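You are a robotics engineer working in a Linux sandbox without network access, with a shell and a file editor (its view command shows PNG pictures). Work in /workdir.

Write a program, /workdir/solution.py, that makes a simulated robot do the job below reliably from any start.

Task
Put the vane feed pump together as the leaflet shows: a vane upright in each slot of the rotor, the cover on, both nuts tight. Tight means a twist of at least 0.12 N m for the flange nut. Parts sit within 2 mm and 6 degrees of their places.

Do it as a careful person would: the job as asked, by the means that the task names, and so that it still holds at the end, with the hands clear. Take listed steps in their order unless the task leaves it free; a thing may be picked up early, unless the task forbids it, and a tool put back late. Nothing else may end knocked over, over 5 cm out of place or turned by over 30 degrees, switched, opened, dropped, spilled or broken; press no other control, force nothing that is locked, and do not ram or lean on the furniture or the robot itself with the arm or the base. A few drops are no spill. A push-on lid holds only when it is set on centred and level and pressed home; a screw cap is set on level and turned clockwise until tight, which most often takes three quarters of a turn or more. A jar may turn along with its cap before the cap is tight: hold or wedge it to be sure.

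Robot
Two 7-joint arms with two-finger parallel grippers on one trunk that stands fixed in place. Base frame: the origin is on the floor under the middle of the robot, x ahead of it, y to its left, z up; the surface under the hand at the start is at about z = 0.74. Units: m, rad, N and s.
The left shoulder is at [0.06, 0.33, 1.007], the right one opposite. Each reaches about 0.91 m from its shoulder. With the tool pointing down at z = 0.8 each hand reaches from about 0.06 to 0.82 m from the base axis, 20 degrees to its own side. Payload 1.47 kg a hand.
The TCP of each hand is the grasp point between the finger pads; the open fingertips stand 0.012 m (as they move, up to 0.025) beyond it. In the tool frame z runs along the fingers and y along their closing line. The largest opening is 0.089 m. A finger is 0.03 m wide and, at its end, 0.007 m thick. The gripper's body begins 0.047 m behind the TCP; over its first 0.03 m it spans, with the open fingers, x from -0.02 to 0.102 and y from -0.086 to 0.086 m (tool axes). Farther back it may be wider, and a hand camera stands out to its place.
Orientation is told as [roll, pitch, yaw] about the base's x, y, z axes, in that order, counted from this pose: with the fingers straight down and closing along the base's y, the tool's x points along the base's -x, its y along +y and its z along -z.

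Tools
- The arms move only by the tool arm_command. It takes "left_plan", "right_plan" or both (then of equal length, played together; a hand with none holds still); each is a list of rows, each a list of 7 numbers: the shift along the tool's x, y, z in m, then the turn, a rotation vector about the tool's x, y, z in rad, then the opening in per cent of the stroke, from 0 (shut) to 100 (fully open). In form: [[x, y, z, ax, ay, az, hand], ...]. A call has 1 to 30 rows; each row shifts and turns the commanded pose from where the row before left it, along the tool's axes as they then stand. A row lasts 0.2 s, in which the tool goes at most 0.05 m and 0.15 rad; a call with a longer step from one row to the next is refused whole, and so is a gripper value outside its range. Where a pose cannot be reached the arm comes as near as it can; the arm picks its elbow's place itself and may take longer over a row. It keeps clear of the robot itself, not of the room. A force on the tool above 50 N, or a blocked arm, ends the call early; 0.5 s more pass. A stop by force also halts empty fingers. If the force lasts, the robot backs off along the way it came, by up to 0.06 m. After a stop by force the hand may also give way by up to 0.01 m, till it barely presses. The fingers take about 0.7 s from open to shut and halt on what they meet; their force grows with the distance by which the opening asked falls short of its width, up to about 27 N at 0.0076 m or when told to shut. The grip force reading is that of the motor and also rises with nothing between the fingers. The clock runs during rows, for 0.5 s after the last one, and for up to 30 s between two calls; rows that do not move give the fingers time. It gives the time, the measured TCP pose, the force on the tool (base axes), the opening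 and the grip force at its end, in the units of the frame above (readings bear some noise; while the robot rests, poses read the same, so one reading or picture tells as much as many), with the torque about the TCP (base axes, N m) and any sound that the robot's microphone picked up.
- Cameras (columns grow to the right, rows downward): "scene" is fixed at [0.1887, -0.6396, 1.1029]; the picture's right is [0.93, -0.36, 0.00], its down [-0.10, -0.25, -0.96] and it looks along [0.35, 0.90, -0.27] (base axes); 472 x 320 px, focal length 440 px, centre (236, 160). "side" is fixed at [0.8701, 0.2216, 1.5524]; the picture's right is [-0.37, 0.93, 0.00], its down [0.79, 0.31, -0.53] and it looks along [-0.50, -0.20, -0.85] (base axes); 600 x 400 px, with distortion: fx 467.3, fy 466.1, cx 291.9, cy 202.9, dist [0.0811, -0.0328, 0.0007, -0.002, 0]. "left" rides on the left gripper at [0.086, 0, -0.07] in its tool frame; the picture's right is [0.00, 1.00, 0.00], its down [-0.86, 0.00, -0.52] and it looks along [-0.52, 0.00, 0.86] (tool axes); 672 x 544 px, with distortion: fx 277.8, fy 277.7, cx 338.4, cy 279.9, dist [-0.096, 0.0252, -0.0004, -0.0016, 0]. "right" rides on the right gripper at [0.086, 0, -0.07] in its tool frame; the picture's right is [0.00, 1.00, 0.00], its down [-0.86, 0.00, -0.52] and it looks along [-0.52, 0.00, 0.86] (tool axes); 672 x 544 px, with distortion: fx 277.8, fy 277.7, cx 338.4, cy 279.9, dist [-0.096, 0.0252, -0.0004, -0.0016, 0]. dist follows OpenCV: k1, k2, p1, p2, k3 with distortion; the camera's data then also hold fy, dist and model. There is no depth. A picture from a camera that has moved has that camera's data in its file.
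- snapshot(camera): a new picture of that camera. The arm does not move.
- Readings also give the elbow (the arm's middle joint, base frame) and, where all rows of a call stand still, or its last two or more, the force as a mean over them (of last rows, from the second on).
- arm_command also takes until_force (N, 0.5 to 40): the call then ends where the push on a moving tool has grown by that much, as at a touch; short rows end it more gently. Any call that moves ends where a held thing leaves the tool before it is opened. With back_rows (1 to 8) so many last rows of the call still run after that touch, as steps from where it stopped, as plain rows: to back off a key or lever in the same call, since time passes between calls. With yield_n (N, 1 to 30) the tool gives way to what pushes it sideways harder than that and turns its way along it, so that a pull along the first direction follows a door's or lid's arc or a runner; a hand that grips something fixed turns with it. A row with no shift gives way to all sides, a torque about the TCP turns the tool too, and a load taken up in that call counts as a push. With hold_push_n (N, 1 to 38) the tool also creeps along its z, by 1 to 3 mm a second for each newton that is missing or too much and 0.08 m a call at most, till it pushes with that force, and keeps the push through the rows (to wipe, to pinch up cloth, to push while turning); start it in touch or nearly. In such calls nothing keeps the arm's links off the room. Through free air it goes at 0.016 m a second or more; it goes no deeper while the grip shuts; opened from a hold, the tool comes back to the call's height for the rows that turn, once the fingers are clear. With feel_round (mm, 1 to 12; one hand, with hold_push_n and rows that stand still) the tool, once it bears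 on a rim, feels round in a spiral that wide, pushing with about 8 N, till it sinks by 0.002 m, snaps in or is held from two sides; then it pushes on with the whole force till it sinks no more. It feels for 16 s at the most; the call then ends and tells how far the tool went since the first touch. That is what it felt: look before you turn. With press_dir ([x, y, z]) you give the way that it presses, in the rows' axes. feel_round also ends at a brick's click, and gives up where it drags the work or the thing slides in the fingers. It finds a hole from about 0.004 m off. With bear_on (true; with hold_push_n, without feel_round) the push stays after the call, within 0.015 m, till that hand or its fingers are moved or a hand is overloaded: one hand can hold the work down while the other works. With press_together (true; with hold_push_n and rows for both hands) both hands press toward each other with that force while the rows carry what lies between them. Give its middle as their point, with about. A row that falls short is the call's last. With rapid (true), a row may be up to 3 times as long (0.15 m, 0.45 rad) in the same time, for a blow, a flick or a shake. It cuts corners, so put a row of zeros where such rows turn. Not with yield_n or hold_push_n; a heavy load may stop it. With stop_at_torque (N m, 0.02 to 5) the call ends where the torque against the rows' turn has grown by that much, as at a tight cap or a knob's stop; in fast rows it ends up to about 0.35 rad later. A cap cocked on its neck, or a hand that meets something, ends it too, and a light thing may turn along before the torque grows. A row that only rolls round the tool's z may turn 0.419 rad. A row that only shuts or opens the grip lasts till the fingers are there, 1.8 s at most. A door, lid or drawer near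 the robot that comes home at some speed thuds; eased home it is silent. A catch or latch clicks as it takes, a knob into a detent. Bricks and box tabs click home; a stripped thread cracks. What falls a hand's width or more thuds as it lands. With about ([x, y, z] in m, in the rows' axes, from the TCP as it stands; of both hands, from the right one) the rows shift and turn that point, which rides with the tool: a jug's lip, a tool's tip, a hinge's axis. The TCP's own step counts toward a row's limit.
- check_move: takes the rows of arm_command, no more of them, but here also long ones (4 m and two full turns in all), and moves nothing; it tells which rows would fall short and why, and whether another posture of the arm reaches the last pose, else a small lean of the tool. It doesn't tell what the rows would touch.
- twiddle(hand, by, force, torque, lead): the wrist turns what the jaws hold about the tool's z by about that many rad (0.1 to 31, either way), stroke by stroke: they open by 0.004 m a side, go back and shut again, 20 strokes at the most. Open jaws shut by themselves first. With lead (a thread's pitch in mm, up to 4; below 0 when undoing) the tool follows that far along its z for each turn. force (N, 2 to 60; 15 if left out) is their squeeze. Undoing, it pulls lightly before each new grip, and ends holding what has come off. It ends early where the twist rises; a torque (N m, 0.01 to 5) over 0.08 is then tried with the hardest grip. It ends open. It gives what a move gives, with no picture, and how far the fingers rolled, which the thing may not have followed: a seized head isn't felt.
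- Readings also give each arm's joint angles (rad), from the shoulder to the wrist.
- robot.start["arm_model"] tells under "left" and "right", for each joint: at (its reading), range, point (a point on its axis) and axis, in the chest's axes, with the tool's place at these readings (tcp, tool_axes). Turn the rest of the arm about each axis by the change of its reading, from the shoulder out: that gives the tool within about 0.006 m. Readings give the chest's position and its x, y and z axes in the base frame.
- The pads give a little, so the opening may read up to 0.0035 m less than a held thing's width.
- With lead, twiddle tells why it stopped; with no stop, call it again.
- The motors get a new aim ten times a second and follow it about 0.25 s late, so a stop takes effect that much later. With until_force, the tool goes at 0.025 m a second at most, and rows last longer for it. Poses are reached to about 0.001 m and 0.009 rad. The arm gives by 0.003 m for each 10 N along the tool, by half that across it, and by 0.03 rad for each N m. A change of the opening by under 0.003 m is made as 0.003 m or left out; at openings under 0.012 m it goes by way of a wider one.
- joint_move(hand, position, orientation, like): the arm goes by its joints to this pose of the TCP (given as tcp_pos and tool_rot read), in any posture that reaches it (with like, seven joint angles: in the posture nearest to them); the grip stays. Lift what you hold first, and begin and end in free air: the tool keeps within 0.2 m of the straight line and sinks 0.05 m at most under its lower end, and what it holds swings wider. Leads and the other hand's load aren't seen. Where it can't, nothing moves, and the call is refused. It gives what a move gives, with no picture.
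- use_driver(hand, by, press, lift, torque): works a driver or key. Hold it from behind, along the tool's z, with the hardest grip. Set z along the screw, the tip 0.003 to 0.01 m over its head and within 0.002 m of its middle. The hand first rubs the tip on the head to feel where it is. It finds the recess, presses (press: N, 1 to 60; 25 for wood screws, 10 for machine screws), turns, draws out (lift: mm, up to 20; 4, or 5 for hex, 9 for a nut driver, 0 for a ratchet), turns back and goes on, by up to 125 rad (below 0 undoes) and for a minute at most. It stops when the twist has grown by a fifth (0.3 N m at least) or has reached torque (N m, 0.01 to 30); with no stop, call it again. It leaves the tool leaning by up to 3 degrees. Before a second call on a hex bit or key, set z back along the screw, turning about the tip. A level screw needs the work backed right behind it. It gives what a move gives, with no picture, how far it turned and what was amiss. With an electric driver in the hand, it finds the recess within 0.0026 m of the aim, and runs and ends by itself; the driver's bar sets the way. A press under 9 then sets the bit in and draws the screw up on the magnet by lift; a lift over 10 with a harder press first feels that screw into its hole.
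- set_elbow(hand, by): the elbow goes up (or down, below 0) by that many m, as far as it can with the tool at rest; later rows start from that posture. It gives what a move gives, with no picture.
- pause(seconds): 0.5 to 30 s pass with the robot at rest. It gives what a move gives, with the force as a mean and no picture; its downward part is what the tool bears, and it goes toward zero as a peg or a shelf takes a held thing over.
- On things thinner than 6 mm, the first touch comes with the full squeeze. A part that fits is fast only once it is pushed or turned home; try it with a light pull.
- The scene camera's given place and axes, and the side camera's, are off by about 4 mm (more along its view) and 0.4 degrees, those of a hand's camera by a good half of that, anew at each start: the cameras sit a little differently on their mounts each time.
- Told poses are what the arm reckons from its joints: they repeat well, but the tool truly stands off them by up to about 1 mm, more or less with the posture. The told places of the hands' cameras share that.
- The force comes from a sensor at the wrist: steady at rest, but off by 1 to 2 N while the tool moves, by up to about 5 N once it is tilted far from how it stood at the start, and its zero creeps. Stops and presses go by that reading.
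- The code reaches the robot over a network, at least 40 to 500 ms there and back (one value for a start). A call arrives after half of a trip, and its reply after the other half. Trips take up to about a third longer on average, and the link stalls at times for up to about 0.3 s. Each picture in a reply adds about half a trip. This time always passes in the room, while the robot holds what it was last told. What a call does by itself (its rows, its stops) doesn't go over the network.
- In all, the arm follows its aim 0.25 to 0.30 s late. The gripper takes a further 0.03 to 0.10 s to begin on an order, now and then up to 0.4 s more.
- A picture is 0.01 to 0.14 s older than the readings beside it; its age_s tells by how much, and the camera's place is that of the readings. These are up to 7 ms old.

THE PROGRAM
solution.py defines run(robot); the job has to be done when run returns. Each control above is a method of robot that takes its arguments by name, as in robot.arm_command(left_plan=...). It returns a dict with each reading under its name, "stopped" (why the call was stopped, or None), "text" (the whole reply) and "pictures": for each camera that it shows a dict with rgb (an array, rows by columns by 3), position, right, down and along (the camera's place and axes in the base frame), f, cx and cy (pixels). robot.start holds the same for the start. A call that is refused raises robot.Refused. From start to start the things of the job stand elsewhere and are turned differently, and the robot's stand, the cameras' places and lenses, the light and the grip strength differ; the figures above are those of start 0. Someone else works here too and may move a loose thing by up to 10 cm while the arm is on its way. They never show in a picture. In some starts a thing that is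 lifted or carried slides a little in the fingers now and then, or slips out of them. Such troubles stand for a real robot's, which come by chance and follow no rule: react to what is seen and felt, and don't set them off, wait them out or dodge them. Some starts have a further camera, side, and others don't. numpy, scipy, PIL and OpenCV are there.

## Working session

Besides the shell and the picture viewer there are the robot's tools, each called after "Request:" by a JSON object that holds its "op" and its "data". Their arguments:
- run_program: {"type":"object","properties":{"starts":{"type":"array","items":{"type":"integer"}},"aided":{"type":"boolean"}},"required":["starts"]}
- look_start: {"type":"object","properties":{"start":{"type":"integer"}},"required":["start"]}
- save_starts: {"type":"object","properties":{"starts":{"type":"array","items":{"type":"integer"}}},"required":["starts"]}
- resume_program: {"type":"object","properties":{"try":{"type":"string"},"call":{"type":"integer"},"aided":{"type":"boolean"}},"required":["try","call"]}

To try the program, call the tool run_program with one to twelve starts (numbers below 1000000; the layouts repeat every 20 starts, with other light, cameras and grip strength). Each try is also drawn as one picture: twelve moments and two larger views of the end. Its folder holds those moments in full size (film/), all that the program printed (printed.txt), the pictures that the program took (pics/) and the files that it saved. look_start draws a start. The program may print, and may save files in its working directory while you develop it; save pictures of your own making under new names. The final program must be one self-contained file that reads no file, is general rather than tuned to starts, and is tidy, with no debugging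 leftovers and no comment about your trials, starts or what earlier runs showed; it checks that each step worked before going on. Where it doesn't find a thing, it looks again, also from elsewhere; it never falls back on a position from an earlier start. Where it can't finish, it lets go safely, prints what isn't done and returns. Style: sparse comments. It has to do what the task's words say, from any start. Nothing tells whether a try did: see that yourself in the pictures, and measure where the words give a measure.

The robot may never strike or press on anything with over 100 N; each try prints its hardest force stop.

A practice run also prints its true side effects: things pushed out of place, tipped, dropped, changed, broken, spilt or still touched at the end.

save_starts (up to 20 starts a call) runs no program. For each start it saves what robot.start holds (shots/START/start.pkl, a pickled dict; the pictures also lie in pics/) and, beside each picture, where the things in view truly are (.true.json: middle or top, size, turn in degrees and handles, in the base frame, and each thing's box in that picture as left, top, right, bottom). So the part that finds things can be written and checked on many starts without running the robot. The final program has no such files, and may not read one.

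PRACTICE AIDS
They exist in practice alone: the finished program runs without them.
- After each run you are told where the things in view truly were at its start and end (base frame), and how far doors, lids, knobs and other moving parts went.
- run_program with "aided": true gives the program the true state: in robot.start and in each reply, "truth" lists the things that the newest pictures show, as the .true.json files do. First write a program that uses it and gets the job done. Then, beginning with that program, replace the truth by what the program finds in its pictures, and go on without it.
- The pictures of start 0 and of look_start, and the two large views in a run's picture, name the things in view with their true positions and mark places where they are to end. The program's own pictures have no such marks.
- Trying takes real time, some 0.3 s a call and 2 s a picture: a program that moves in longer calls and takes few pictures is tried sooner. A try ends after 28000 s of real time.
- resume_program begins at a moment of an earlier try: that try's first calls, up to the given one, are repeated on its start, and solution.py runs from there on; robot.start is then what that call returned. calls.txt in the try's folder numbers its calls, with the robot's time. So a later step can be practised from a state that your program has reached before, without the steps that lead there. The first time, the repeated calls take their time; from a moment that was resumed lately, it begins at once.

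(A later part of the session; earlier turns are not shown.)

Request:
{"op": "run_program", "data": {"starts": [0]}}

```text
start 0: the program ran to its end; ended at 136 s after 116 calls; force stops 0; side effects: none; picture: runs/003_start0/film.png
truly, at the start (base frame, m): liner ring middle [0.601, 0.211, 0.761], turned -92.0 degrees; slotted rotor middle [0.405, 0.177, 0.761], turned 170.0 degrees; bronze vane middle [0.453, 0.137, 0.761], turned 174.0 degrees; bronze vane middle [0.638, -0.04, 0.749], turned 155.0 degrees; bronze vane middle [0.629, 0.09, 0.749], turned 136.0 degrees; bronze vane middle [0.47, -0.088, 0.761], turned -66.0 degrees; feed pump cover middle [0.57, -0.065, 0.77], turned -90.0 degrees; flange nut middle [0.64, 0.155, 0.748], turned 91.0 degrees; flange nut middle [0.473, 0.233, 0.758], turned 35.0 degrees; brown carton left wall middle [0.51, -0.245, 0.748], turned to 2.0 degrees (shut 90.0, open 0.0); brown carton left bottom flap middle [0.425, -0.245, 0.748], turned to 0.0 degrees (shut 90.0, open 0.0); feed pump housing middle [0.545, 0.075, 0.795], turned -90.0 degrees; brown carton left top flap middle [0.595, -0.245, 0.748], turned to 0.0 degrees (shut 90.0, open 0.0); brown carton middle [0.51, -0.275, 0.742], turned -90.0 degrees; short job board middle [0.51, 0.075, 0.746], turned -90.0 degrees; brown carton front bottom flap middle [0.421, -0.275, 0.742], turned to 0.0 degrees (shut 90.0, open 0.0)
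truly, at the end (base frame, m): liner ring middle [0.601, 0.211, 0.761], turned -92.0 degrees; slotted rotor middle [0.405, 0.177, 0.761], turned 170.0 degrees; bronze vane middle [0.453, 0.137, 0.761], turned 174.0 degrees; bronze vane middle [0.638, -0.04, 0.749], turned 155.0 degrees; bronze vane middle [0.629, 0.09, 0.749], turned 136.0 degrees; bronze vane middle [0.47, -0.088, 0.761], turned -66.0 degrees; feed pump cover middle [0.57, -0.065, 0.77], turned -90.0 degrees; flange nut middle [0.64, 0.155, 0.748], turned 91.0 degrees; flange nut middle [0.473, 0.233, 0.758], turned 35.0 degrees; feed pump housing middle [0.545, 0.075, 0.795], turned -90.0 degrees; short job board middle [0.51, 0.075, 0.746], turned -90.0 degrees; brown carton left bottom flap middle [0.425, -0.245, 0.748], turned to 0.0 degrees (shut 90.0, open 0.0); brown carton left wall middle [0.51, -0.245, 0.748], turned to 2.0 degrees (shut 90.0, open 0.0); brown carton front bottom flap middle [0.421, -0.275, 0.742], turned to 0.0 degrees (shut 90.0, open 0.0); brown carton middle [0.51, -0.275, 0.742], turned -90.0 degrees; feed pump leaflet middle [0.77, 0.047, 0.873], turned -92.0 degrees
truly, parts that move: brown carton left wall turns from 90 (shut) to 0 (open) degrees: 2 at the start, 2 to 2 on the way, 2 at the end; brown carton left bottom flap turns from 90 (shut) to 0 (open) degrees: 0 at the start, 0 to 0 on the way, 0 at the end; brown carton left top flap turns from 90 (shut) to 0 (open) degrees: 0 at the start, 0 to 0 on the way, 0 at the end; brown carton front bottom flap turns from 90 (shut) to 0 (open) degrees: 0 at the start, 0 to 0 on the way, 0 at the end; brown carton front top flap turns from 90 (shut) to 0 (open) degrees: 0 at the start, 0 to 0 on the way, 0 at the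 end; brown carton back bottom flap turns from 90 (shut) to 0 (open) degrees: 0 at the start, 0 to 0 on the way, 0 at the end; brown carton back wall turns from 90 (shut) to 0 (open) degrees: 178 at the start, 178 to 178 on the way, 178 at the end
]
left_width: 0.0888
left_finger_force: 0.0
left_joint angles: [-1.344, 1.761, 1.534, 2.457, -0.398, 0.478, -2.864]
left_elbow: [0.1761, 0.5981, 0.9489]
right_tcp_pos: [0.3999, -0.2998, 1.0501]
right_tool_rot: [-0.002, 0.002, -0.003]
right_wrist_force: [0.2, -0.3, -0.3]
right_mean force: [0.18, -0.3, -0.22]
right_moment: [0.06, 0.03, 0.0]
right_width: 0.0888
right_finger_force: 0.0
right_joint angles: [0.651, -0.527, -0.438, 2.241, -0.218, 1.393, -2.831]
right_elbow: [-0.0108, -0.4121, 1.2841]
left joints allow a turn about the tool's z of: [0.524, -6.283]
chest position: [-0.0, -0.0001, 1.0069]
chest axes: [[1.0, 0.0, 0.0], [0.0, 1.0, 0.0], [0.0, 0.0, 1.0]]
clock: 106.5
left_tcp_pos: [0.47, 0.0804, 1.0008]
left_tool_rot: [-1.569, 0.0, 0.002]
left_wrist_force: [1.7, 2.6, 0.9]
left_mean force: [1.62, 2.61, 0.99]
left_moment: [0.16, 0.01, -0.28]
left_width: 0.0888
left_finger_force: 0.1
left_joint angles: [-1.344, 1.763, 1.534, 2.457, -0.4, 0.478, -2.864]
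left_elbow: [0.1761, 0.5981, 0.9489]
right_tcp_pos: [0.4198, -0.0407, 0.9997]
right_tool_rot: [-0.002, 0.002, -0.003]
right_wrist_force: [0.3, -0.4, -0.5]
right_mean force: [0.27, 0.35, -0.46]
right_moment: [0.07, 0.04, 0.0]
right_width: 0.0888
right_finger_force: 0.1
right_joint angles: [0.855, -0.045, -0.175, 1.995, -0.009, 1.192, -2.454]
right_elbow: [0.092, -0.3069, 1.302]
right joints allow a turn about the tool's z of: [5.411, -0.524]
chest position: [-0.0, -0.0001, 1.0069]
chest axes: [[1.0, 0.0, 0.0], [0.0, 1.0, 0.0], [0.0, 0.0, 1.0]]
100 0.0888
40 0.0361
10 0.008
clock: 116.9
left_tcp_pos: [0.47, 0.0803, 1.0008]
left_tool_rot: [-1.569, 0.0, 0.002]
left_wrist_force: [1.8, 2.6, 0.9]
left_mean force: [1.72, 2.69, 0.92]
left_moment: [0.14, 0.01, -0.31]
left_width: 0.0888
left_finger_force: 0.1
left_joint angles: [-1.344, 1.763, 1.534, 2.457, -0.4, 0.478, -2.864]
left_elbow: [0.1761, 0.5981, 0.9489]
right_tcp_pos: [0.4202, -0.0698, 1.0003]
right_tool_rot: [0.0, 0.002, -1.566]
right_wrist_force: [0.1, -0.1, 0.0]
right_mean force: [-0.04, -0.27, 0.02]
right_moment: [0.03, 0.01, 0.0]
right_width: 0.008
right_finger_force: 0.0
right_joint angles: [0.75, -0.105, -0.12, 2.059, -0.012, 1.185, -0.941]
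right_elbow: [0.0799, -0.32, 1.3041]
right joints allow a turn about the tool's z of: [4.014, -2.094]
chest position: [-0.0, -0.0001, 1.0069]
chest axes: [[1.0, 0.0, 0.0], [0.0, 1.0, 0.0], [0.0, 0.0, 1.0]]
100 0.0888 0.0
80 0.0708 0.1
60 0.0536 0.1
40 0.0357 0.0
25 0.0228 0.1
15 0.0136 0.2
7 0.0053 0.0
0 0.0 19.7
```

```bash
cd /workdir; cat > dev/mont.py <<'E'
import cv2,numpy as np,sys
def mont(ims,cols,out='/workdir/dev/m0.png',scale=1):
    ims=[cv2.imread(i) if isinstance(i,str) else i for i in ims]
    h=max(i.shape[0] for i in ims); w=max(i.shape[1] for i in ims)
    ims=[cv2.copyMakeBorder(i,0,h-i.shape[0],0,w-i.shape[1],0) for i in ims]
    while len(ims)%cols: ims.append(np.zeros_like(ims[0]))
    m=np.vstack([np.hstack(ims[i:i+cols]) for i in range(0,len(ims),cols)])
    if scale!=1: m=cv2.resize(m,None,fx=scale,fy=scale,interpolation=cv2.INTER_AREA if scale<1 else cv2.INTER_CUBIC)
    cv2.imwrite(out,m)
if __name__=='__main__':
    mont(sys.argv[3:],int(sys.argv[1]),scale=float(sys.argv[2]))
E
cd runs/003_start0; head -45 printed.txt | cut -c1-170 | head -36; python3 ../../dev/mont.py 3 0.8 fa100.png fa10.png fb100.png fb15.png fc25.png fc7.png
```

```text
right [0.595 0.075 0.872] [0.5953 0.074  0.8717] [-0.002, 0.0, 0.0] None [0.548, 0.813, 0.164, 1.136, -0.127, 1.203, -2.433]
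right [0.5889 0.099  0.872 ] [0.5884 0.0995 0.872 ] [-0.002, 0.0, 0.499] None [0.539, 0.873, 0.26, 1.047, -0.209, 1.246, -2.866]
right [0.5589 0.0607 0.872 ] [0.5587 0.0609 0.8721] [0.003, 0.005, -0.799] None [0.644, 0.644, 0.026, 1.412, -0.012, 1.084, -1.674]
right [0.545 0.055 0.872] [0.5452 0.0549 0.872 ] [0.0, 0.002, -1.565] None [0.77, 0.595, -0.129, 1.496, 0.086, 1.054, -0.956]
right [0.515 0.055 0.932] [0.5155 0.055  0.9323] [-0.002, -0.005, -1.574] None [0.801, 0.461, -0.124, 1.527, 0.058, 1.161, -0.901]
right [0.566  0.0821 0.8921] [0.5659 0.0828 0.8919] [0.005, -0.398, -0.803] None [0.881, 0.714, -0.103, 1.283, -0.358, 1.18, -1.393]
right [0.5553 0.045  0.8974] [0.555  0.0451 0.8978] [-0.007, -0.501, 0.0] None [0.771, 0.367, -0.061, 1.904, -0.595, 0.567, -1.963]
right [0.551  0.075  0.8825] [0.5514 0.0743 0.8822] [0.007, -0.7, -0.002] None [0.956, 0.426, -0.213, 1.916, -0.972, 0.468, -1.541]
right [0.575 0.075 0.932] [0.5747 0.075  0.9322] [-0.005, 0.0, 0.001] None [0.567, 0.705, 0.166, 1.143, -0.115, 1.304, -2.421]
right [ 0.64  -0.065  0.83 ] [ 0.6402 -0.0642  0.8298] [0.0, 0.0, 0.002] None [0.349, 0.716, 0.11, 1.422, -0.084, 1.007, -2.667]
right [ 0.6   -0.085  0.83 ] [ 0.5999 -0.085   0.8299] [0.0, 0.0, 0.002] None [0.353, 0.56, 0.087, 1.679, -0.058, 0.904, -2.681]
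right [ 0.5851 -0.085   0.8466] [ 0.5855 -0.0852  0.8465] [0.0, -0.494, -0.007] None [0.651, 0.333, -0.216, 2.155, -0.602, 0.26, -2.121]
right [ 0.6   -0.085  0.87 ] [ 0.6002 -0.0842  0.8709] [0.003, -0.004, 0.002] None [0.347, 0.503, 0.094, 1.646, -0.054, 0.991, -2.684]
right [ 0.5809 -0.093   0.86  ] [ 0.5803 -0.0928  0.8594] [0.0, -0.004, -1.2] None [0.529, 0.452, -0.115, 1.759, 0.059, 0.935, -1.552]
right [ 0.5405 -0.092   0.86  ] [ 0.5405 -0.0926  0.8605] [-0.004, 0.0, -2.402] None [0.707, 0.351, -0.272, 1.922, 0.124, 0.888, -0.368]
left [0.595 0.075 0.872] [0.5934 0.0745 0.8716] [0.0, 0.0, 0.002] None [0.981, 0.599, -0.668, 1.635, 0.412, 1.054, -2.95]
left [0.5889 0.051  0.872 ] [0.59   0.0516 0.8729] [0.0, -0.002, -0.503] None [0.262, 0.534, 0.272, 1.611, -0.162, 1.018, -3.06]
left [0.5589 0.0893 0.872 ] [0.5584 0.0887 0.8716] [-0.001, 0.0, 0.803] None [0.374, 0.377, 0.086, 1.834, -0.04, 0.93, -1.862]
left [0.545 0.095 0.872] [0.5449 0.0956 0.8716] [-0.002, 0.0, 1.562] None [0.459, 0.328, -0.009, 1.902, 0.003, 0.908, -1.131]
left [0.575 0.095 0.932] [0.5751 0.0948 0.9325] [0.002, 0.0, 1.573] None [0.436, 0.351, -0.01, 1.688, 0.003, 1.105, -1.143]
left [0.5373 0.0958 0.8921] [0.5366 0.0958 0.8916] [0.005, -0.398, 0.799] None [0.565, 0.248, 0.028, 2.002, -0.524, 0.894, -1.419]
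left [0.5553 0.045  0.8974] [0.5559 0.0448 0.8977] [-0.002, -0.51, 0.002] None [0.476, 0.206, 0.086, 2.143, -0.695, 0.44, -2.004]
left [0.575 0.075 0.932] [0.5754 0.075  0.9318] [0.002, 0.006, -0.002] None [0.325, 0.389, 0.161, 1.639, -0.066, 1.126, -2.642]
left [0.671 0.231 0.805] [0.6722 0.2314 0.8054] [0.0, 0.004, -0.002] None [0.113, 0.688, 0.059, 1.543, -0.045, 0.916, -2.958]
left [0.621 0.231 0.805] [0.6202 0.2308 0.805 ] [-0.003, -0.005, 0.007] None [0.11, 0.525, 0.073, 1.817, -0.047, 0.796, -2.93]
left [0.6203 0.231  0.822 ] [0.6203 0.2313 0.822 ] [0.002, -0.399, -0.004] None [0.218, 0.354, -0.051, 2.197, -0.25, 0.204, -2.737]
left [0.6403 0.2269 0.835 ] [0.6408 0.2267 0.8353] [-0.002, 0.002, -0.398] None [-0.386, 0.665, 0.693, 1.669, -0.489, 0.991, -3.061]
left [0.543 0.253 0.8  ] [0.5433 0.2534 0.7994] [0.0, 0.005, -0.005] None [-0.834, 0.613, 1.049, 2.11, -0.728, 0.846, -2.487]
left [0.493 0.253 0.8  ] [0.4928 0.253  0.7996] [0.002, 0.002, 0.004] None [-0.986, 0.483, 1.162, 2.313, -0.679, 0.749, -2.471]
left [0.4923 0.253  0.817 ] [0.4917 0.2534 0.817 ] [0.0, -0.403, 0.0] None [-1.021, 0.134, 1.072, 2.595, -1.031, 0.147, -2.119]
left [0.5123 0.2489 0.83  ] [0.5136 0.2486 0.8306] [-0.002, -0.002, -0.401] None [-1.026, 0.527, 1.255, 2.218, -0.674, 0.867, -2.883]
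left [0.475 0.197 0.805] [0.4754 0.1971 0.8054] [-0.003, 0.004, -0.002] None [-0.862, 0.429, 1.168, 2.33, -0.606, 0.731, -2.396]
left [0.425 0.197 0.805] [0.4245 0.1963 0.8043] [0.005, -0.002, -0.002] None [-1.103, 0.291, 1.419, 2.517, -0.503, 0.642, -2.419]
left [0.4243 0.197  0.822 ] [0.4248 0.1976 0.8222] [-0.002, -0.4, 0.002] None [-1.847, 0.197, 2.089, 2.73, -1.169, 0.276, -1.819]
left [0.4443 0.1929 0.835 ] [0.4445 0.193  0.8343] [0.002, -0.002, -0.4] None [-1.175, 0.36, 1.518, 2.424, -0.532, 0.77, -2.803]
clock: 104.3
```

View /workdir/dev/m0.png

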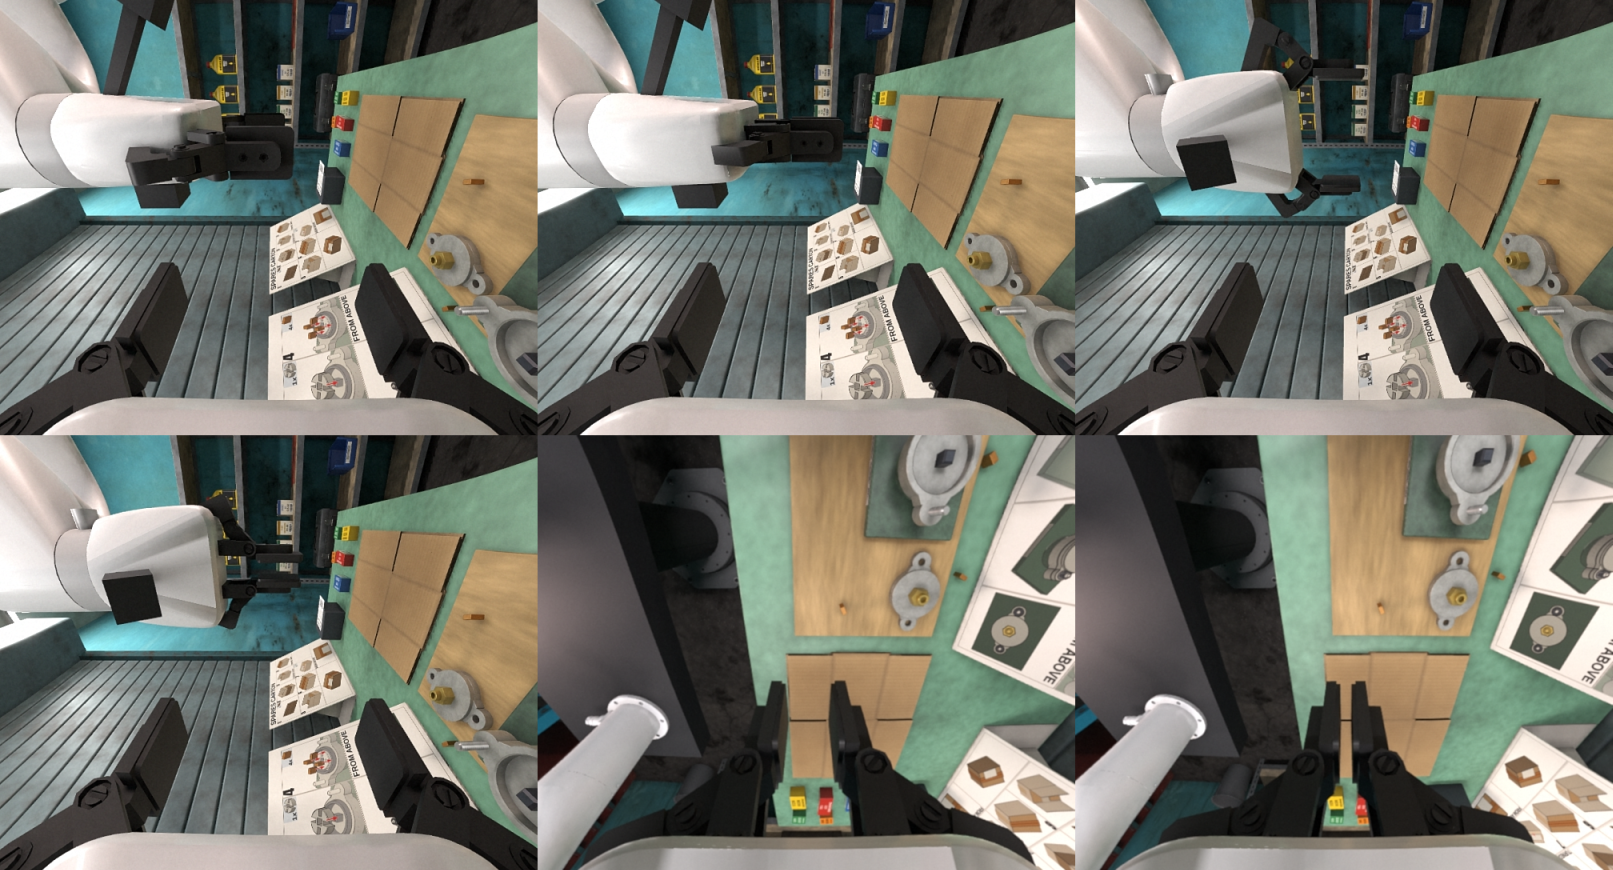

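```bash
cd /workdir; cat > dev/vis0.py <<'E'
import pickle,numpy as np,cv2
from scipy.spatial.transform import Rotation as Rot
from scipy import ndimage, optimize
R0=np.diag([-1.,1.,-1.])
def rpy(r): return Rot.from_euler('xyz',r).as_matrix()@R0
class View:
    def __init__(s,pic):
        s.rgb=pic['rgb']; s.c0=np.array(pic['position'],float)
        A=np.array([pic['right'],pic['down'],pic['along']],float).T
        u,_,vt=np.linalg.svd(A); s.R0=u@vt
        s.f=np.array([pic['f'],pic.get('fy',pic['f'])]); s.pp=np.array([pic['cx'],pic['cy']]); s.d=np.array(pic.get('dist',np.zeros(5)))
        s.set(np.zeros(6)); s.img=s.rgb.astype(np.float32)
    def set(s,e):
        s.c=s.c0+s.R0@e[:3]; s.R=s.R0@Rot.from_rotvec(e[3:6]).as_matrix()
    def proj(s,P):
        q=(np.asarray(P)-s.c)@s.R; x=q[...,0]/q[...,2]; y=q[...,1]/q[...,2]
        k1,k2,p1,p2,k3=s.d; r=x*x+y*y; g=1+r*(k1+r*(k2+r*k3))
        return np.stack([x*g+2*p1*x*y+p2*(r+2*x*x),y*g+p1*(r+2*y*y)+2*p2*x*y],-1)*s.f+s.pp-0.5
    def ray(s,uv):
        K=np.array([[s.f[0],0,s.pp[0]-.5],[0,s.f[1],s.pp[1]-.5],[0,0,1]])
        q=cv2.undistortPoints(np.array(uv,float).reshape(-1,1,2),K,s.d).reshape(-1,2)
        return np.c_[q,np.ones(len(q))]@s.R.T
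    def onz(s,uv,z):
        d=s.ray(uv); return s.c+d*((z-s.c[2])/d[:,2])[:,None]
    def ortho(s,c,half,z,res):
        n=int(2*half/res); a=(np.arange(n)-(n-1)/2)*res
        X,Y=np.meshgrid(c[0]+a,c[1]+a,indexing='ij')
        uv=s.proj(np.stack([X,Y,np.full_like(X,z)],-1)).astype(np.float32)
        return cv2.remap(s.rgb,uv[...,0],uv[...,1],cv2.INTER_CUBIC)
def load(path):
    r=pickle.load(open(path,'rb')); (cam,p),=r['pictures'].items(); v=View(p); v.cam=cam; v.r=r; return v
E
cd dev; python3 -c "
from vis0 import *; from mont import mont
r=pickle.load(open('../runs/003_start0/hr0.pkl','rb')); print(r.keys(), {k:v for k,v in r['pictures']['right'].items() if k!='rgb'})
ims=[]
for n,z in (('hr0',0.81),('hr3',0.81),('hl3',0.81)):
    v=load(f'../runs/003_start0/{n}.pkl'); im=v.ortho([0.545,0.075],0.065,z,0.0002)[...,::-1].copy()
    for k in range(25,650,50):
        im[k,::4]=(0,0,255); im[::4,k]=(0,0,255)
    ims.append(im)
mont(ims,3)
"
```

```text
dict_keys(['stopped', 'text', 'taken', 'pictures']) {'position': array([0.51  , 0.0741, 0.9417]), 'right': array([-5.0e-04,  1.0e+00, -1.5e-03]), 'down': array([0.8565, 0.0012, 0.5162]), 'along': array([ 0.5162, -0.0011, -0.8565]), 'f': 277.8, 'cx': 338.4, 'cy': 279.9, 'fy': 277.7, 'dist': array([-0.096 ,  0.0252, -0.0004, -0.0016,  0.    ]), 'model': 'radial', 'age_s': 0.096}
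```

View /workdir/dev/m0.png

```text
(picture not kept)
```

```bash
cd /workdir/dev; cat > meas.py <<'E'
from vis0 import *
from mont import mont
def circle(r,x=0,y=0,n=48):
    a=np.arange(n)*2*np.pi/n; return np.c_[x+r*np.cos(a),y+r*np.sin(a)]
def rect(w,h,x=0,y=0): return np.array([[-w,-h],[w,-h],[w,h],[-w,h]])/2+[x,y]
def hexa(af,a0=0):
    a=a0+np.arange(6)*np.pi/3; return af/np.sqrt(3)*np.c_[np.cos(a),np.sin(a)]
RES=0.2
class Shape:
    """layers in mm: (polygon,z0,z1)"""
    def __init__(s,layers,step=1.2):
        s.layers=layers
        s.h=max(np.abs(l[0]).max() for l in layers)+2; n=int(2*s.h/RES)+1
        s.lab=np.zeros((n,n),np.uint8)
        for i,l in enumerate(layers): cv2.fillPoly(s.lab,[np.round((l[0][:,::-1]+s.h)/RES*16).astype(np.int32)],i+1,shift=4)
        s.z=np.array([[0,0]]+[l[1:3] for l in layers],float); empty=s.z[:,0]==s.z[:,1]
        top=np.where(empty,-999,s.z[:,1]); bot=np.where(empty,999,s.z[:,0])
        s.top=ndimage.minimum_filter(top[s.lab],4); s.bot=ndimage.maximum_filter(bot[s.lab],4)
        spec=[]
        for i,l in enumerate(layers):
            P=l[0]; Q=np.roll(P,-1,0); L=np.linalg.norm(Q-P,axis=1); cum=np.r_[0,np.cumsum(L)]
            for u in np.arange(step/2,cum[-1],step):
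                k=np.searchsorted(cum,u)-1; f=(u-cum[k])/L[k]; t=(Q[k]-P[k])/L[k]; p=P[k]+f*L[k]*t; nn=np.array([t[1],-t[0]])*0.4
                if len(P)<12 and min(f,1-f)*L[k]<0.7: continue
                a,b=s.label(p-nn),s.label(p+nn)
                if i+1 not in (a,b): continue
                if abs(top[a]-top[b])>0.5:
                    for c in (a,b):
                        if not empty[c]: spec.append((i,k,f,c,1,c,1,0))
                if abs(bot[a]-bot[b])>0.5:
                    c=a if bot[a]<bot[b] else b; spec.append((i,k,f,c,0,c,0,0))
            if len(P)<12 and not empty[i+1]:
                for k in range(len(P)):
                    c=P.mean(0); d=(P[k]-c)/np.linalg.norm(P[k]-c); a,b=s.label(P[k]-d*0.6),s.label(P[k]+d*0.6)
                    if a!=i+1 or top[a]-top[b]<3: continue
                    lo=(a,0) if empty[b] else (b,1); h=s.z[a,1]-s.z[lo]
                    for g in np.arange(1,h-0.7,step): spec.append((i,k,0,*lo,a,1,g/h))
        s.spec=np.array(spec)
    def label(s,p): return s.lab[tuple(np.round((p+s.h)/RES).astype(int))]
    def points(s,layers):
        z=np.array([[0,0]]+[l[1:3] for l in layers],float); S=s.spec; I=S.astype(int)
        off=np.r_[0,np.cumsum([len(l[0]) for l in layers])]; V=np.vstack([l[0] for l in layers]); W=np.vstack([np.roll(l[0],-1,0) for l in layers])
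        k=off[I[:,0]]+I[:,1]; xy=V[k]+S[:,2:3]*(W[k]-V[k])
        zz=z[I[:,3],I[:,4]]*(1-S[:,7])+z[I[:,5],I[:,6]]*S[:,7]
        T=np.c_[W[k]-V[k],np.zeros(len(k))]; T[S[:,7]>0]=[0,0,1]; T/=np.linalg.norm(T,axis=1)[:,None]
        return np.c_[xy,zz]/1000,T
    def hidden(s,P,c):
        d=c-P; d/=np.linalg.norm(d,axis=1)[:,None]
        Q=P[:,None]*1000+d[:,None]*np.r_[np.arange(0.8,12,0.6),np.arange(12,80,1.5)][None,:,None]
        ij=np.clip(np.round((Q[...,:2]+s.h)/RES).astype(int),0,len(s.lab)-1)
        return ((Q[...,2]<s.top[ij[...,0],ij[...,1]]-0.1)&(Q[...,2]>s.bot[ij[...,0],ij[...,1]]+0.1)).any(1)
def edges(v,uv,n,reach):
    t=np.c_[-n[:,1],n[:,0]]; a=np.arange(-reach-1.5,reach+1.6,0.5)
    pr=0
    for k in (-1,0,1):
        g=(uv[:,None]+n[:,None]*a[None,:,None]+k*t[:,None]).astype(np.float32)
        pr=pr+cv2.remap(v.img,g[...,0],g[...,1],cv2.INTER_CUBIC)/3
    G=np.linalg.norm(pr[:,2:]-pr[:,:-2],axis=2); a=a[1:-1]
    G=ndimage.gaussian_filter1d(G,0.8,axis=1)
    pk=(G[:,1:-1]>=G[:,2:])&(G[:,1:-1]>G[:,:-2])
    sc=np.where(pk,np.sqrt(G[:,1:-1])*np.exp(-0.5*(a[1:-1]/(0.7*reach))**2),0); j=sc.argmax(1)+1; r=np.arange(len(uv))
    l,m,h=G[r,j-1],G[r,j],G[r,j+1]
    return a[j]+0.25*(l-h)/np.minimum(l-2*m+h,-1e-6), np.where(sc.max(1)>0,m,0)
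def pose(x): return Rot.from_rotvec([x[3],x[4],0]).as_matrix()@Rot.from_rotvec([0,0,x[5]]).as_matrix(),np.array(x[:3])
def fit(model,par,free,views,reaches=(8,6,4,3,2,2,1.5,1.5),prior={},keep=None,step=1.2):
    par=dict(par)
    def setup(p):
        for v in views: v.set(np.array([p.get(v.cam[0]+str(k),0)+p.get(v.name+'_'+str(k),0) for k in range(6)])/1000)
        return pose([p['x']/1e3,p['y']/1e3,p['z']/1e3,p['rx']/1e3,p['ry']/1e3,p['rz']/1e3])
    for reach in reaches:
        sh=Shape(model(par),step); R,t=setup(par); P,T=sh.points(model(par)); M=[]
        for v in views:
            ok=~sh.hidden(P,(v.c-t)@R); W=P@R.T+t; uv=v.proj(W); d=v.proj(W+T@R.T*1e-3)-uv; L=np.linalg.norm(d,axis=1)
            ok&=(uv[:,0]>8)&(uv[:,0]<664)&(uv[:,1]>8)&((uv[:,1]<320)|((uv[:,1]<480)&(abs(uv[:,0]-338)<100)))&(L>0.5)
            if keep: ok&=keep(P*1000,T)
            i=np.flatnonzero(ok); n=np.c_[d[i,1],-d[i,0]]/L[i,None]; e,g=edges(v,uv[i],n,reach)
            M.append((i,n,uv[i]+n*e[:,None],np.clip((g-3)/15,0,1)))
        def res(x):
            p=dict(par); p.update(zip(free,x)); R,t=setup(p); P,_=sh.points(model(p)); W=P@R.T+t
            return np.concatenate([((v.proj(W[i])-m)*n).sum(1)*w for v,(i,n,m,w) in zip(views,M)]+[[(p[k]-prior[k][0])/prior[k][1]*0.3 for k in prior]])
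        o=optimize.least_squares(res,[par.get(k,0) for k in free],loss='cauchy',f_scale=max(0.3,reach/6),max_nfev=8,diff_step=None,x_scale=1.)
        par.update(zip(free,o.x))
    r=res(o.x); print('n',len(r),'mad',np.median(abs(r)).round(3))
    R,t=setup(par); P,_=sh.points(model(par)); ims=[]
    for v,(i,n,m,w) in zip(views,M):
        uv=v.proj(P[i]@R.T+t); c=(uv.min(0)+uv.max(0))/2; h=(uv.max(0)-uv.min(0)).max()/2+8; k=480/(2*h)
        im=cv2.warpAffine(v.rgb[...,::-1].copy(),np.array([[k,0,240-k*c[0]],[0,k,240-k*c[1]]]),(480,480),flags=cv2.INTER_CUBIC)
        im=(255*(im/255.)**0.7).astype('uint8')
        for q,ww,e in zip((uv-c)*k+240,w,((uv-m)*n).sum(1)): cv2.circle(im,tuple(np.round(q*4).astype(int)),4,(0,255,0) if ww>0.3 and abs(e)<0.5 else (0,0,255),-1,cv2.LINE_AA,2)
        ims.append(im)
    return par,ims
def loadv(run,names):
    V=[]
    for n in names: v=load(f'../runs/{run}/{n}.pkl'); v.name=n; V.append(v)
    return V
def housing(p):
    ear=lambda s:circle(p['re'],0,s*p['ye'],32)
    web=np.array([[-p['w1'],-39],[p['w1'],-39],[p['w0'],-30],[p['w0'],30],[p['w1'],39],[-p['w1'],39],[-p['w0'],30],[-p['w0'],-30]])
    return [(rect(p['px'],p['py'],p['pox']),p['pz']-12,p['pz']),(web,-20,0),(ear(1),-20,0),(ear(-1),-20,0),(circle(p['ro'],n=96),-20,0),(circle(p['ri'],n=96),-20,p['zf']),(rect(p['sq'],p['sq'],p['sx'],p['sy']),-20,p['zs']),(circle(p['rs'],0,p['ys'],16),-20,p['zt']),(circle(p['rs'],0,-p['ys'],16),-20,p['zt'])]
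if __name__=='__main__':
    V=loadv('003_start0',[f'hr{i}' for i in range(9)]+[f'hl{i}' for i in range(8)])
    par=dict(x=545,y=75,z=810,rx=0,ry=0,rz=0,re=12.5,ye=44,w0=17,w1=12,px=110,py=140,pox=0,pz=-44,ro=35,ri=28,zf=-10,sq=10,sx=2.5,sy=0,zs=6,rs=4,ys=44,zt=28)
    cal=[c+str(k) for c in 'rl' for k in range(6)]
    for k in cal: par[k]=0
    pr={k:(0,3 if int(k[1])<3 else 4) for k in cal}
    keep=lambda P,T:(P[:,2]>par['pz']-2)&(abs(P[:,2]+20)>1)&(T[:,2]==0)
    par,_=fit(housing,par,['x','y','z','rz','pz']+cal,V,reaches=(10,8,6,4),prior=pr,keep=keep,step=2.5)
    print({k:round(v,2) for k,v in par.items()})
    par,ims=fit(housing,par,[k for k in par if k not in('rx','ry')],V,reaches=(5,4,3,2,1.5),prior=pr,keep=keep,step=2)
    print({k:round(float(v),2) for k,v in par.items()})
    pickle.dump(par,open('hpar.pkl','wb'))
    mont([ims[i] for i in (0,3,5,7,9,12,14,15)],4)
E
time python3 meas.py
```

```text
n 8159 mad 0.556
{'x': np.float64(544.82), 'y': np.float64(74.09), 'z': np.float64(809.58), 'rx': 0, 'ry': 0, 'rz': np.float64(4.87), 're': 12.5, 'ye': 44, 'w0': 17, 'w1': 12, 'px': 110, 'py': 140, 'pox': 0, 'pz': np.float64(-43.25), 'ro': 35, 'ri': 28, 'zf': -10, 'sq': 10, 'sx': 2.5, 'sy': 0, 'zs': 6, 'rs': 4, 'ys': 44, 'zt': 28, 'r0': np.float64(-0.4), 'r1': np.float64(0.96), 'r2': np.float64(3.51), 'r3': np.float64(-2.04), 'r4': np.float64(1.59), 'r5': np.float64(0.94), 'l0': np.float64(0.09), 'l1': np.float64(0.38), 'l2': np.float64(1.96), 'l3': np.float64(-2.44), 'l4': np.float64(-3.75), 'l5': np.float64(-7.88)}
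n 10072 mad 0.259
{'x': 545.1, 'y': 74.28, 'z': 809.66, 'rx': 0.0, 'ry': 0.0, 'rz': 0.41, 're': 12.46, 'ye': 43.14, 'w0': 16.45, 'w1': 11.53, 'px': 110.05, 'py': 140.42, 'pox': -0.13, 'pz': -44.87, 'ro': 33.96, 'ri': 27.38, 'zf': -8.21, 'sq': 10.01, 'sx': 2.38, 'sy': 0.01, 'zs': 5.73, 'rs': 3.08, 'ys': 43.07, 'zt': 27.92, 'r0': -0.04, 'r1': 1.3, 'r2': 5.49, 'r3': 2.42, 'r4': 0.12, 'r5': 2.18, 'l0': 0.19, 'l1': 1.02, 'l2': 3.63, 'l3': 2.97, 'l4': -5.14, 'l5': -4.4}
real	0m6.506s
user	0m10.544s
sys	0m0.287s
```

View /workdir/dev/m0.png

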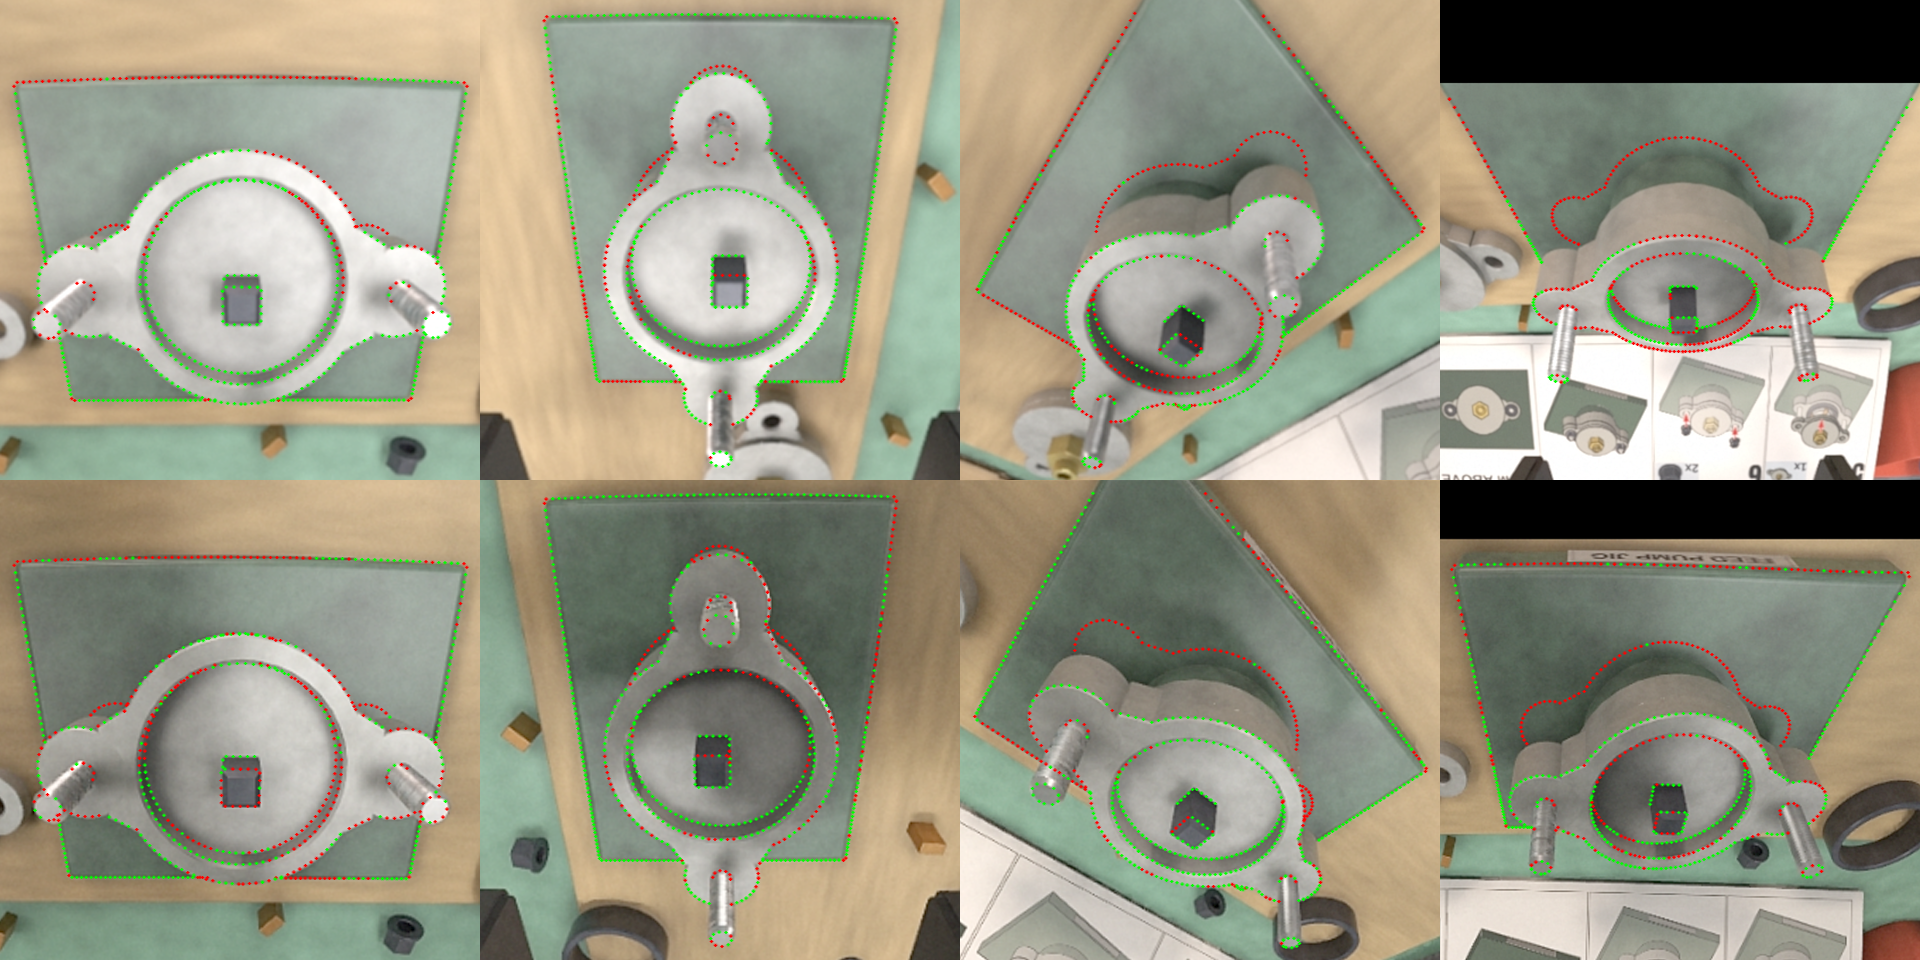

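```bash
cd /workdir/dev; cat > meas2.py <<'E'
from meas import *
np.set_printoptions(precision=2,suppress=True,linewidth=200)
V=loadv('003_start0',[f'hr{i}' for i in range(9)]+[f'hl{i}' for i in range(8)])
par=pickle.load(open('hpar.pkl','rb'))
cal=[c+str(k) for c in 'rl' for k in range(6)]
pr={k:(0,4 if int(k[1])<3 else 4) for k in cal}
pv=[v.name+'_'+str(k) for v in V for k in range(6)]
pr.update({k:(0,0.15 if int(k[-1])<3 else 0.6) for k in pv})
keep=lambda P,T:(P[:,2]>par['pz']-2)&(abs(P[:,2]+20)>1)&(T[:,2]==0)&~((P[:,2]<-30)&(abs(P[:,0])<50)&(abs(P[:,1])<65))&~((abs(P[:,2])<0.1)&(np.hypot(P[:,0],abs(P[:,1])-43)<6))
par,ims=fit(housing,par,[k for k in par if k not in('rx','ry')]+pv,V,reaches=(3,2,1.5),prior=pr,keep=keep,step=2.5)
print({k:round(float(v),2) for k,v in par.items() if '_' not in k})
for v in V:
    e=np.array([par[v.name+'_'+str(k)] for k in range(6)])
    H=np.array([.545,.075,.81])
    print(v.name,e,'world shift at target',v.R@e[:3]+np.cross(v.R@e[3:],H-v.c))
pickle.dump(par,open('hpar2.pkl','wb'))
E
time python3 meas2.py
cat > meas3.py <<'E'
from meas import *
hp=pickle.load(open('hpar2.pkl','rb')); cal={c+str(k):hp[c+str(k)] for c in 'rl' for k in range(6)}
def run(model,par,free,names,keep=None,step=1.2):
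    V=loadv('003_start0',names); par=dict(rx=0,ry=0,**par,**cal)
    pv=[v.name+'_'+str(k) for v in V for k in range(3)]; pr={k:(0,0.2) for k in pv}
    par,_=fit(model,par,['x','y','z','rz'],V,reaches=(6,4,3),keep=keep,step=step,prior={'rz':(par['rz'],100)})
    pr['rz']=(par['rz'],100)
    par,ims=fit(model,par,['x','y','z','rz']+free+pv,V,reaches=(4,3,2,2,1.5),prior=pr,keep=keep,step=step)
    print({k:round(float(par[k]),2) for k in ['x','y','z','rz']+free}); return ims
ring=lambda p:[(circle(p['ro'],n=96),0,p['h']),(circle(p['ri'],n=96),0,0)]
def rotor(p):
    a=(p['s0']+21)/2; l=21-p['s0']
    return [(circle(p['ro'],n=96),0,p['h']),(rect(p['sq'],p['sq']),0,0),(rect(l,p['sw'],a),0,0),(rect(l,p['sw'],-a),0,0),(rect(p['sw'],l,0,a),0,0),(rect(p['sw'],l,0,-a),0,0)]
nut=lambda p:[(circle(p['rf']),0,p['hf']),(hexa(p['af']),0,p['h']),(circle(p['ri'],n=24),0,0)]
def cover(p):
    web=np.array([[-p['w1'],-39],[p['w1'],-39],[p['w0'],-30],[p['w0'],30],[p['w1'],39],[-p['w1'],39],[-p['w0'],30],[-p['w0'],-30]])
    return [(web,0,p['he']),(circle(p['re'],0,p['ye'],32),0,p['he']),(circle(p['re'],0,-p['ye'],32),0,p['he']),(circle(p['rh'],0,p['ye'],24),0,0),(circle(p['rh'],0,-p['ye'],24),0,0),(circle(p['ro'],n=96),0,p['hd']),(hexa(p['af']),0,p['hh']),(circle(p['rb'],n=24),0,p['hb']),(circle(p['rp'],n=24),0,p['hh'])]
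ims=run(ring,dict(x=601,y=211,z=752,rz=0,ro=27,ri=23,h=18),['ro','ri','h'],[f'ring{i}' for i in range(4)])[1:3]
ims+=run(rotor,dict(x=405,y=177,z=752,rz=-175,ro=19.5,sq=11,s0=8.5,sw=7,h=18),['ro','sq','s0','sw','h'],[f'rotor{i}' for i in range(4)])[1:3]
ims+=run(nut,dict(x=473,y=233,z=752,rz=611,rf=9,hf=2,af=13,ri=4,h=12),['rf','hf','af','ri','h'],[f'nut{i}' for i in range(4)],step=0.8)[1:3]
ims+=run(cover,dict(x=570,y=-65,z=752,rz=0,w0=16.4,w1=11.5,he=10,re=12.5,ye=43,rh=4.5,ro=34,hd=15,af=19,hh=29,rb=6,hb=37,rp=3.5),['he','re','ye','rh','ro','hd','af','hh','rb','hb','rp'],[f'cr{i}' for i in range(6)])[1:3]
mont(ims,4)
E
time python3 meas3.py
```

```text
n 7383 mad 0.153
{'x': 545.22, 'y': 74.17, 'z': 809.9, 'rx': 0.0, 'ry': 0.0, 'rz': 3.66, 're': 12.5, 'ye': 43.21, 'w0': 16.58, 'w1': 11.55, 'px': 110.61, 'py': 140.55, 'pox': -0.27, 'pz': -44.78, 'ro': 34.07, 'ri': 27.45, 'zf': -8.18, 'sq': 10.04, 'sx': 2.38, 'sy': 0.02, 'zs': 5.75, 'rs': 3.06, 'ys': 43.22, 'zt': 27.91, 'r0': -0.37, 'r1': 1.16, 'r2': 4.99, 'r3': -0.93, 'r4': 2.58, 'r5': -0.01, 'l0': -0.43, 'l1': 1.22, 'l2': 3.07, 'l3': 3.03, 'l4': -1.24, 'l5': -7.24}
hr0 [ 0.03 -0.05 -0.05 -0.22 -0.24 -0.06] world shift at target [-0.03  0.    0.02]
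hr1 [-0.08  0.08 -0.06 -0.18 -2.11 -0.5 ] world shift at target [ 0.23 -0.29  0.1 ]
hr2 [-0.1   0.44 -0.09  2.23  0.38  0.34] world shift at target [-0.01 -0.06  0.17]
hr3 [0.23 0.27 0.2  2.84 0.07 0.02] world shift at target [ 0.24  0.03 -0.21]
hr4 [-0.03 -0.05  0.12  0.15  0.17  0.38] world shift at target [ 0.02  0.   -0.13]
hr5 [ 0.06 -0.05  0.46  0.11  0.02  0.14] world shift at target [ 0.28 -0.19 -0.32]
hr6 [-0.09  0.07 -0.23 -0.97 -0.18 -0.92] world shift at target [-0.07 -0.15  0.24]
hr7 [ 0.03 -0.06  0.09 -0.25  0.01  2.45] world shift at target [ 0.09  0.12 -0.06]
hr8 [ 0.04 -0.39 -0.02  0.74  0.05 -1.71] world shift at target [-0.49 -0.04 -0.22]
hl0 [-0.05 -0.08  0.03  0.14 -0.29 -0.61] world shift at target [-0.07 -0.11 -0.07]
hl1 [ 0.01  0.04 -0.06 -1.8   1.28  0.35] world shift at target [0.29 0.06 0.13]
hl2 [ 0.04 -0.02 -0.05  0.34 -0.07  0.02] world shift at target [-0.09 -0.04  0.01]
hl3 [-0.13  0.49  0.02  2.59  0.01 -0.33] world shift at target [0.13 0.09 0.07]
hl4 [-0.89  0.64  0.33  1.72  1.88  0.16] world shift at target [ 0.51  0.37 -0.01]
hl5 [ 0.2  -0.02 -0.01 -0.16 -0.    0.27] world shift at target [-0.15  0.14  0.  ]
hl6 [-0.   -0.12  0.17 -4.09 -0.06 -0.03] world shift at target [ 0.52 -0.01  0.2 ]
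hl7 [ 0.02  0.09 -0.29 -0.3  -0.08 -0.12] world shift at target [-0.02  0.    0.31]
n 1536 mad 0.44
n 1557 mad 0.081
{'x': 601.12, 'y': 210.21, 'z': 752.58, 'rz': -46.38, 'ro': 27.15, 'ri': 22.82, 'h': 16.5}
n 1055 mad 0.571
n 1029 mad 0.106
{'x': 405.05, 'y': 176.01, 'z': 750.86, 'rz': -165.84, 'ro': 18.85, 'sq': 10.53, 's0': 8.11, 'sw': 6.7, 'h': 18.45}
n 986 mad 0.463
n 1065 mad 0.164
{'x': 473.17, 'y': 232.27, 'z': 752.14, 'rz': 276.56, 'rf': 9.14, 'hf': 0.0, 'af': 15.01, 'ri': 4.32, 'h': 11.53}
n 3615 mad 0.478
n 3798 mad 0.256
{'x': 569.89, 'y': -65.78, 'z': 751.93, 'rz': 2.98, 'he': 9.69, 're': 12.47, 'ye': 43.03, 'rh': 4.84, 'ro': 33.85, 'hd': 14.31, 'af': 20.96, 'hh': 28.23, 'rb': 6.67, 'hb': 36.47, 'rp': 4.16}
real	0m8.011s
user	0m12.374s
sys	0m0.196s

real	0m4.111s
user	0m7.113s
sys	0m0.113s
```

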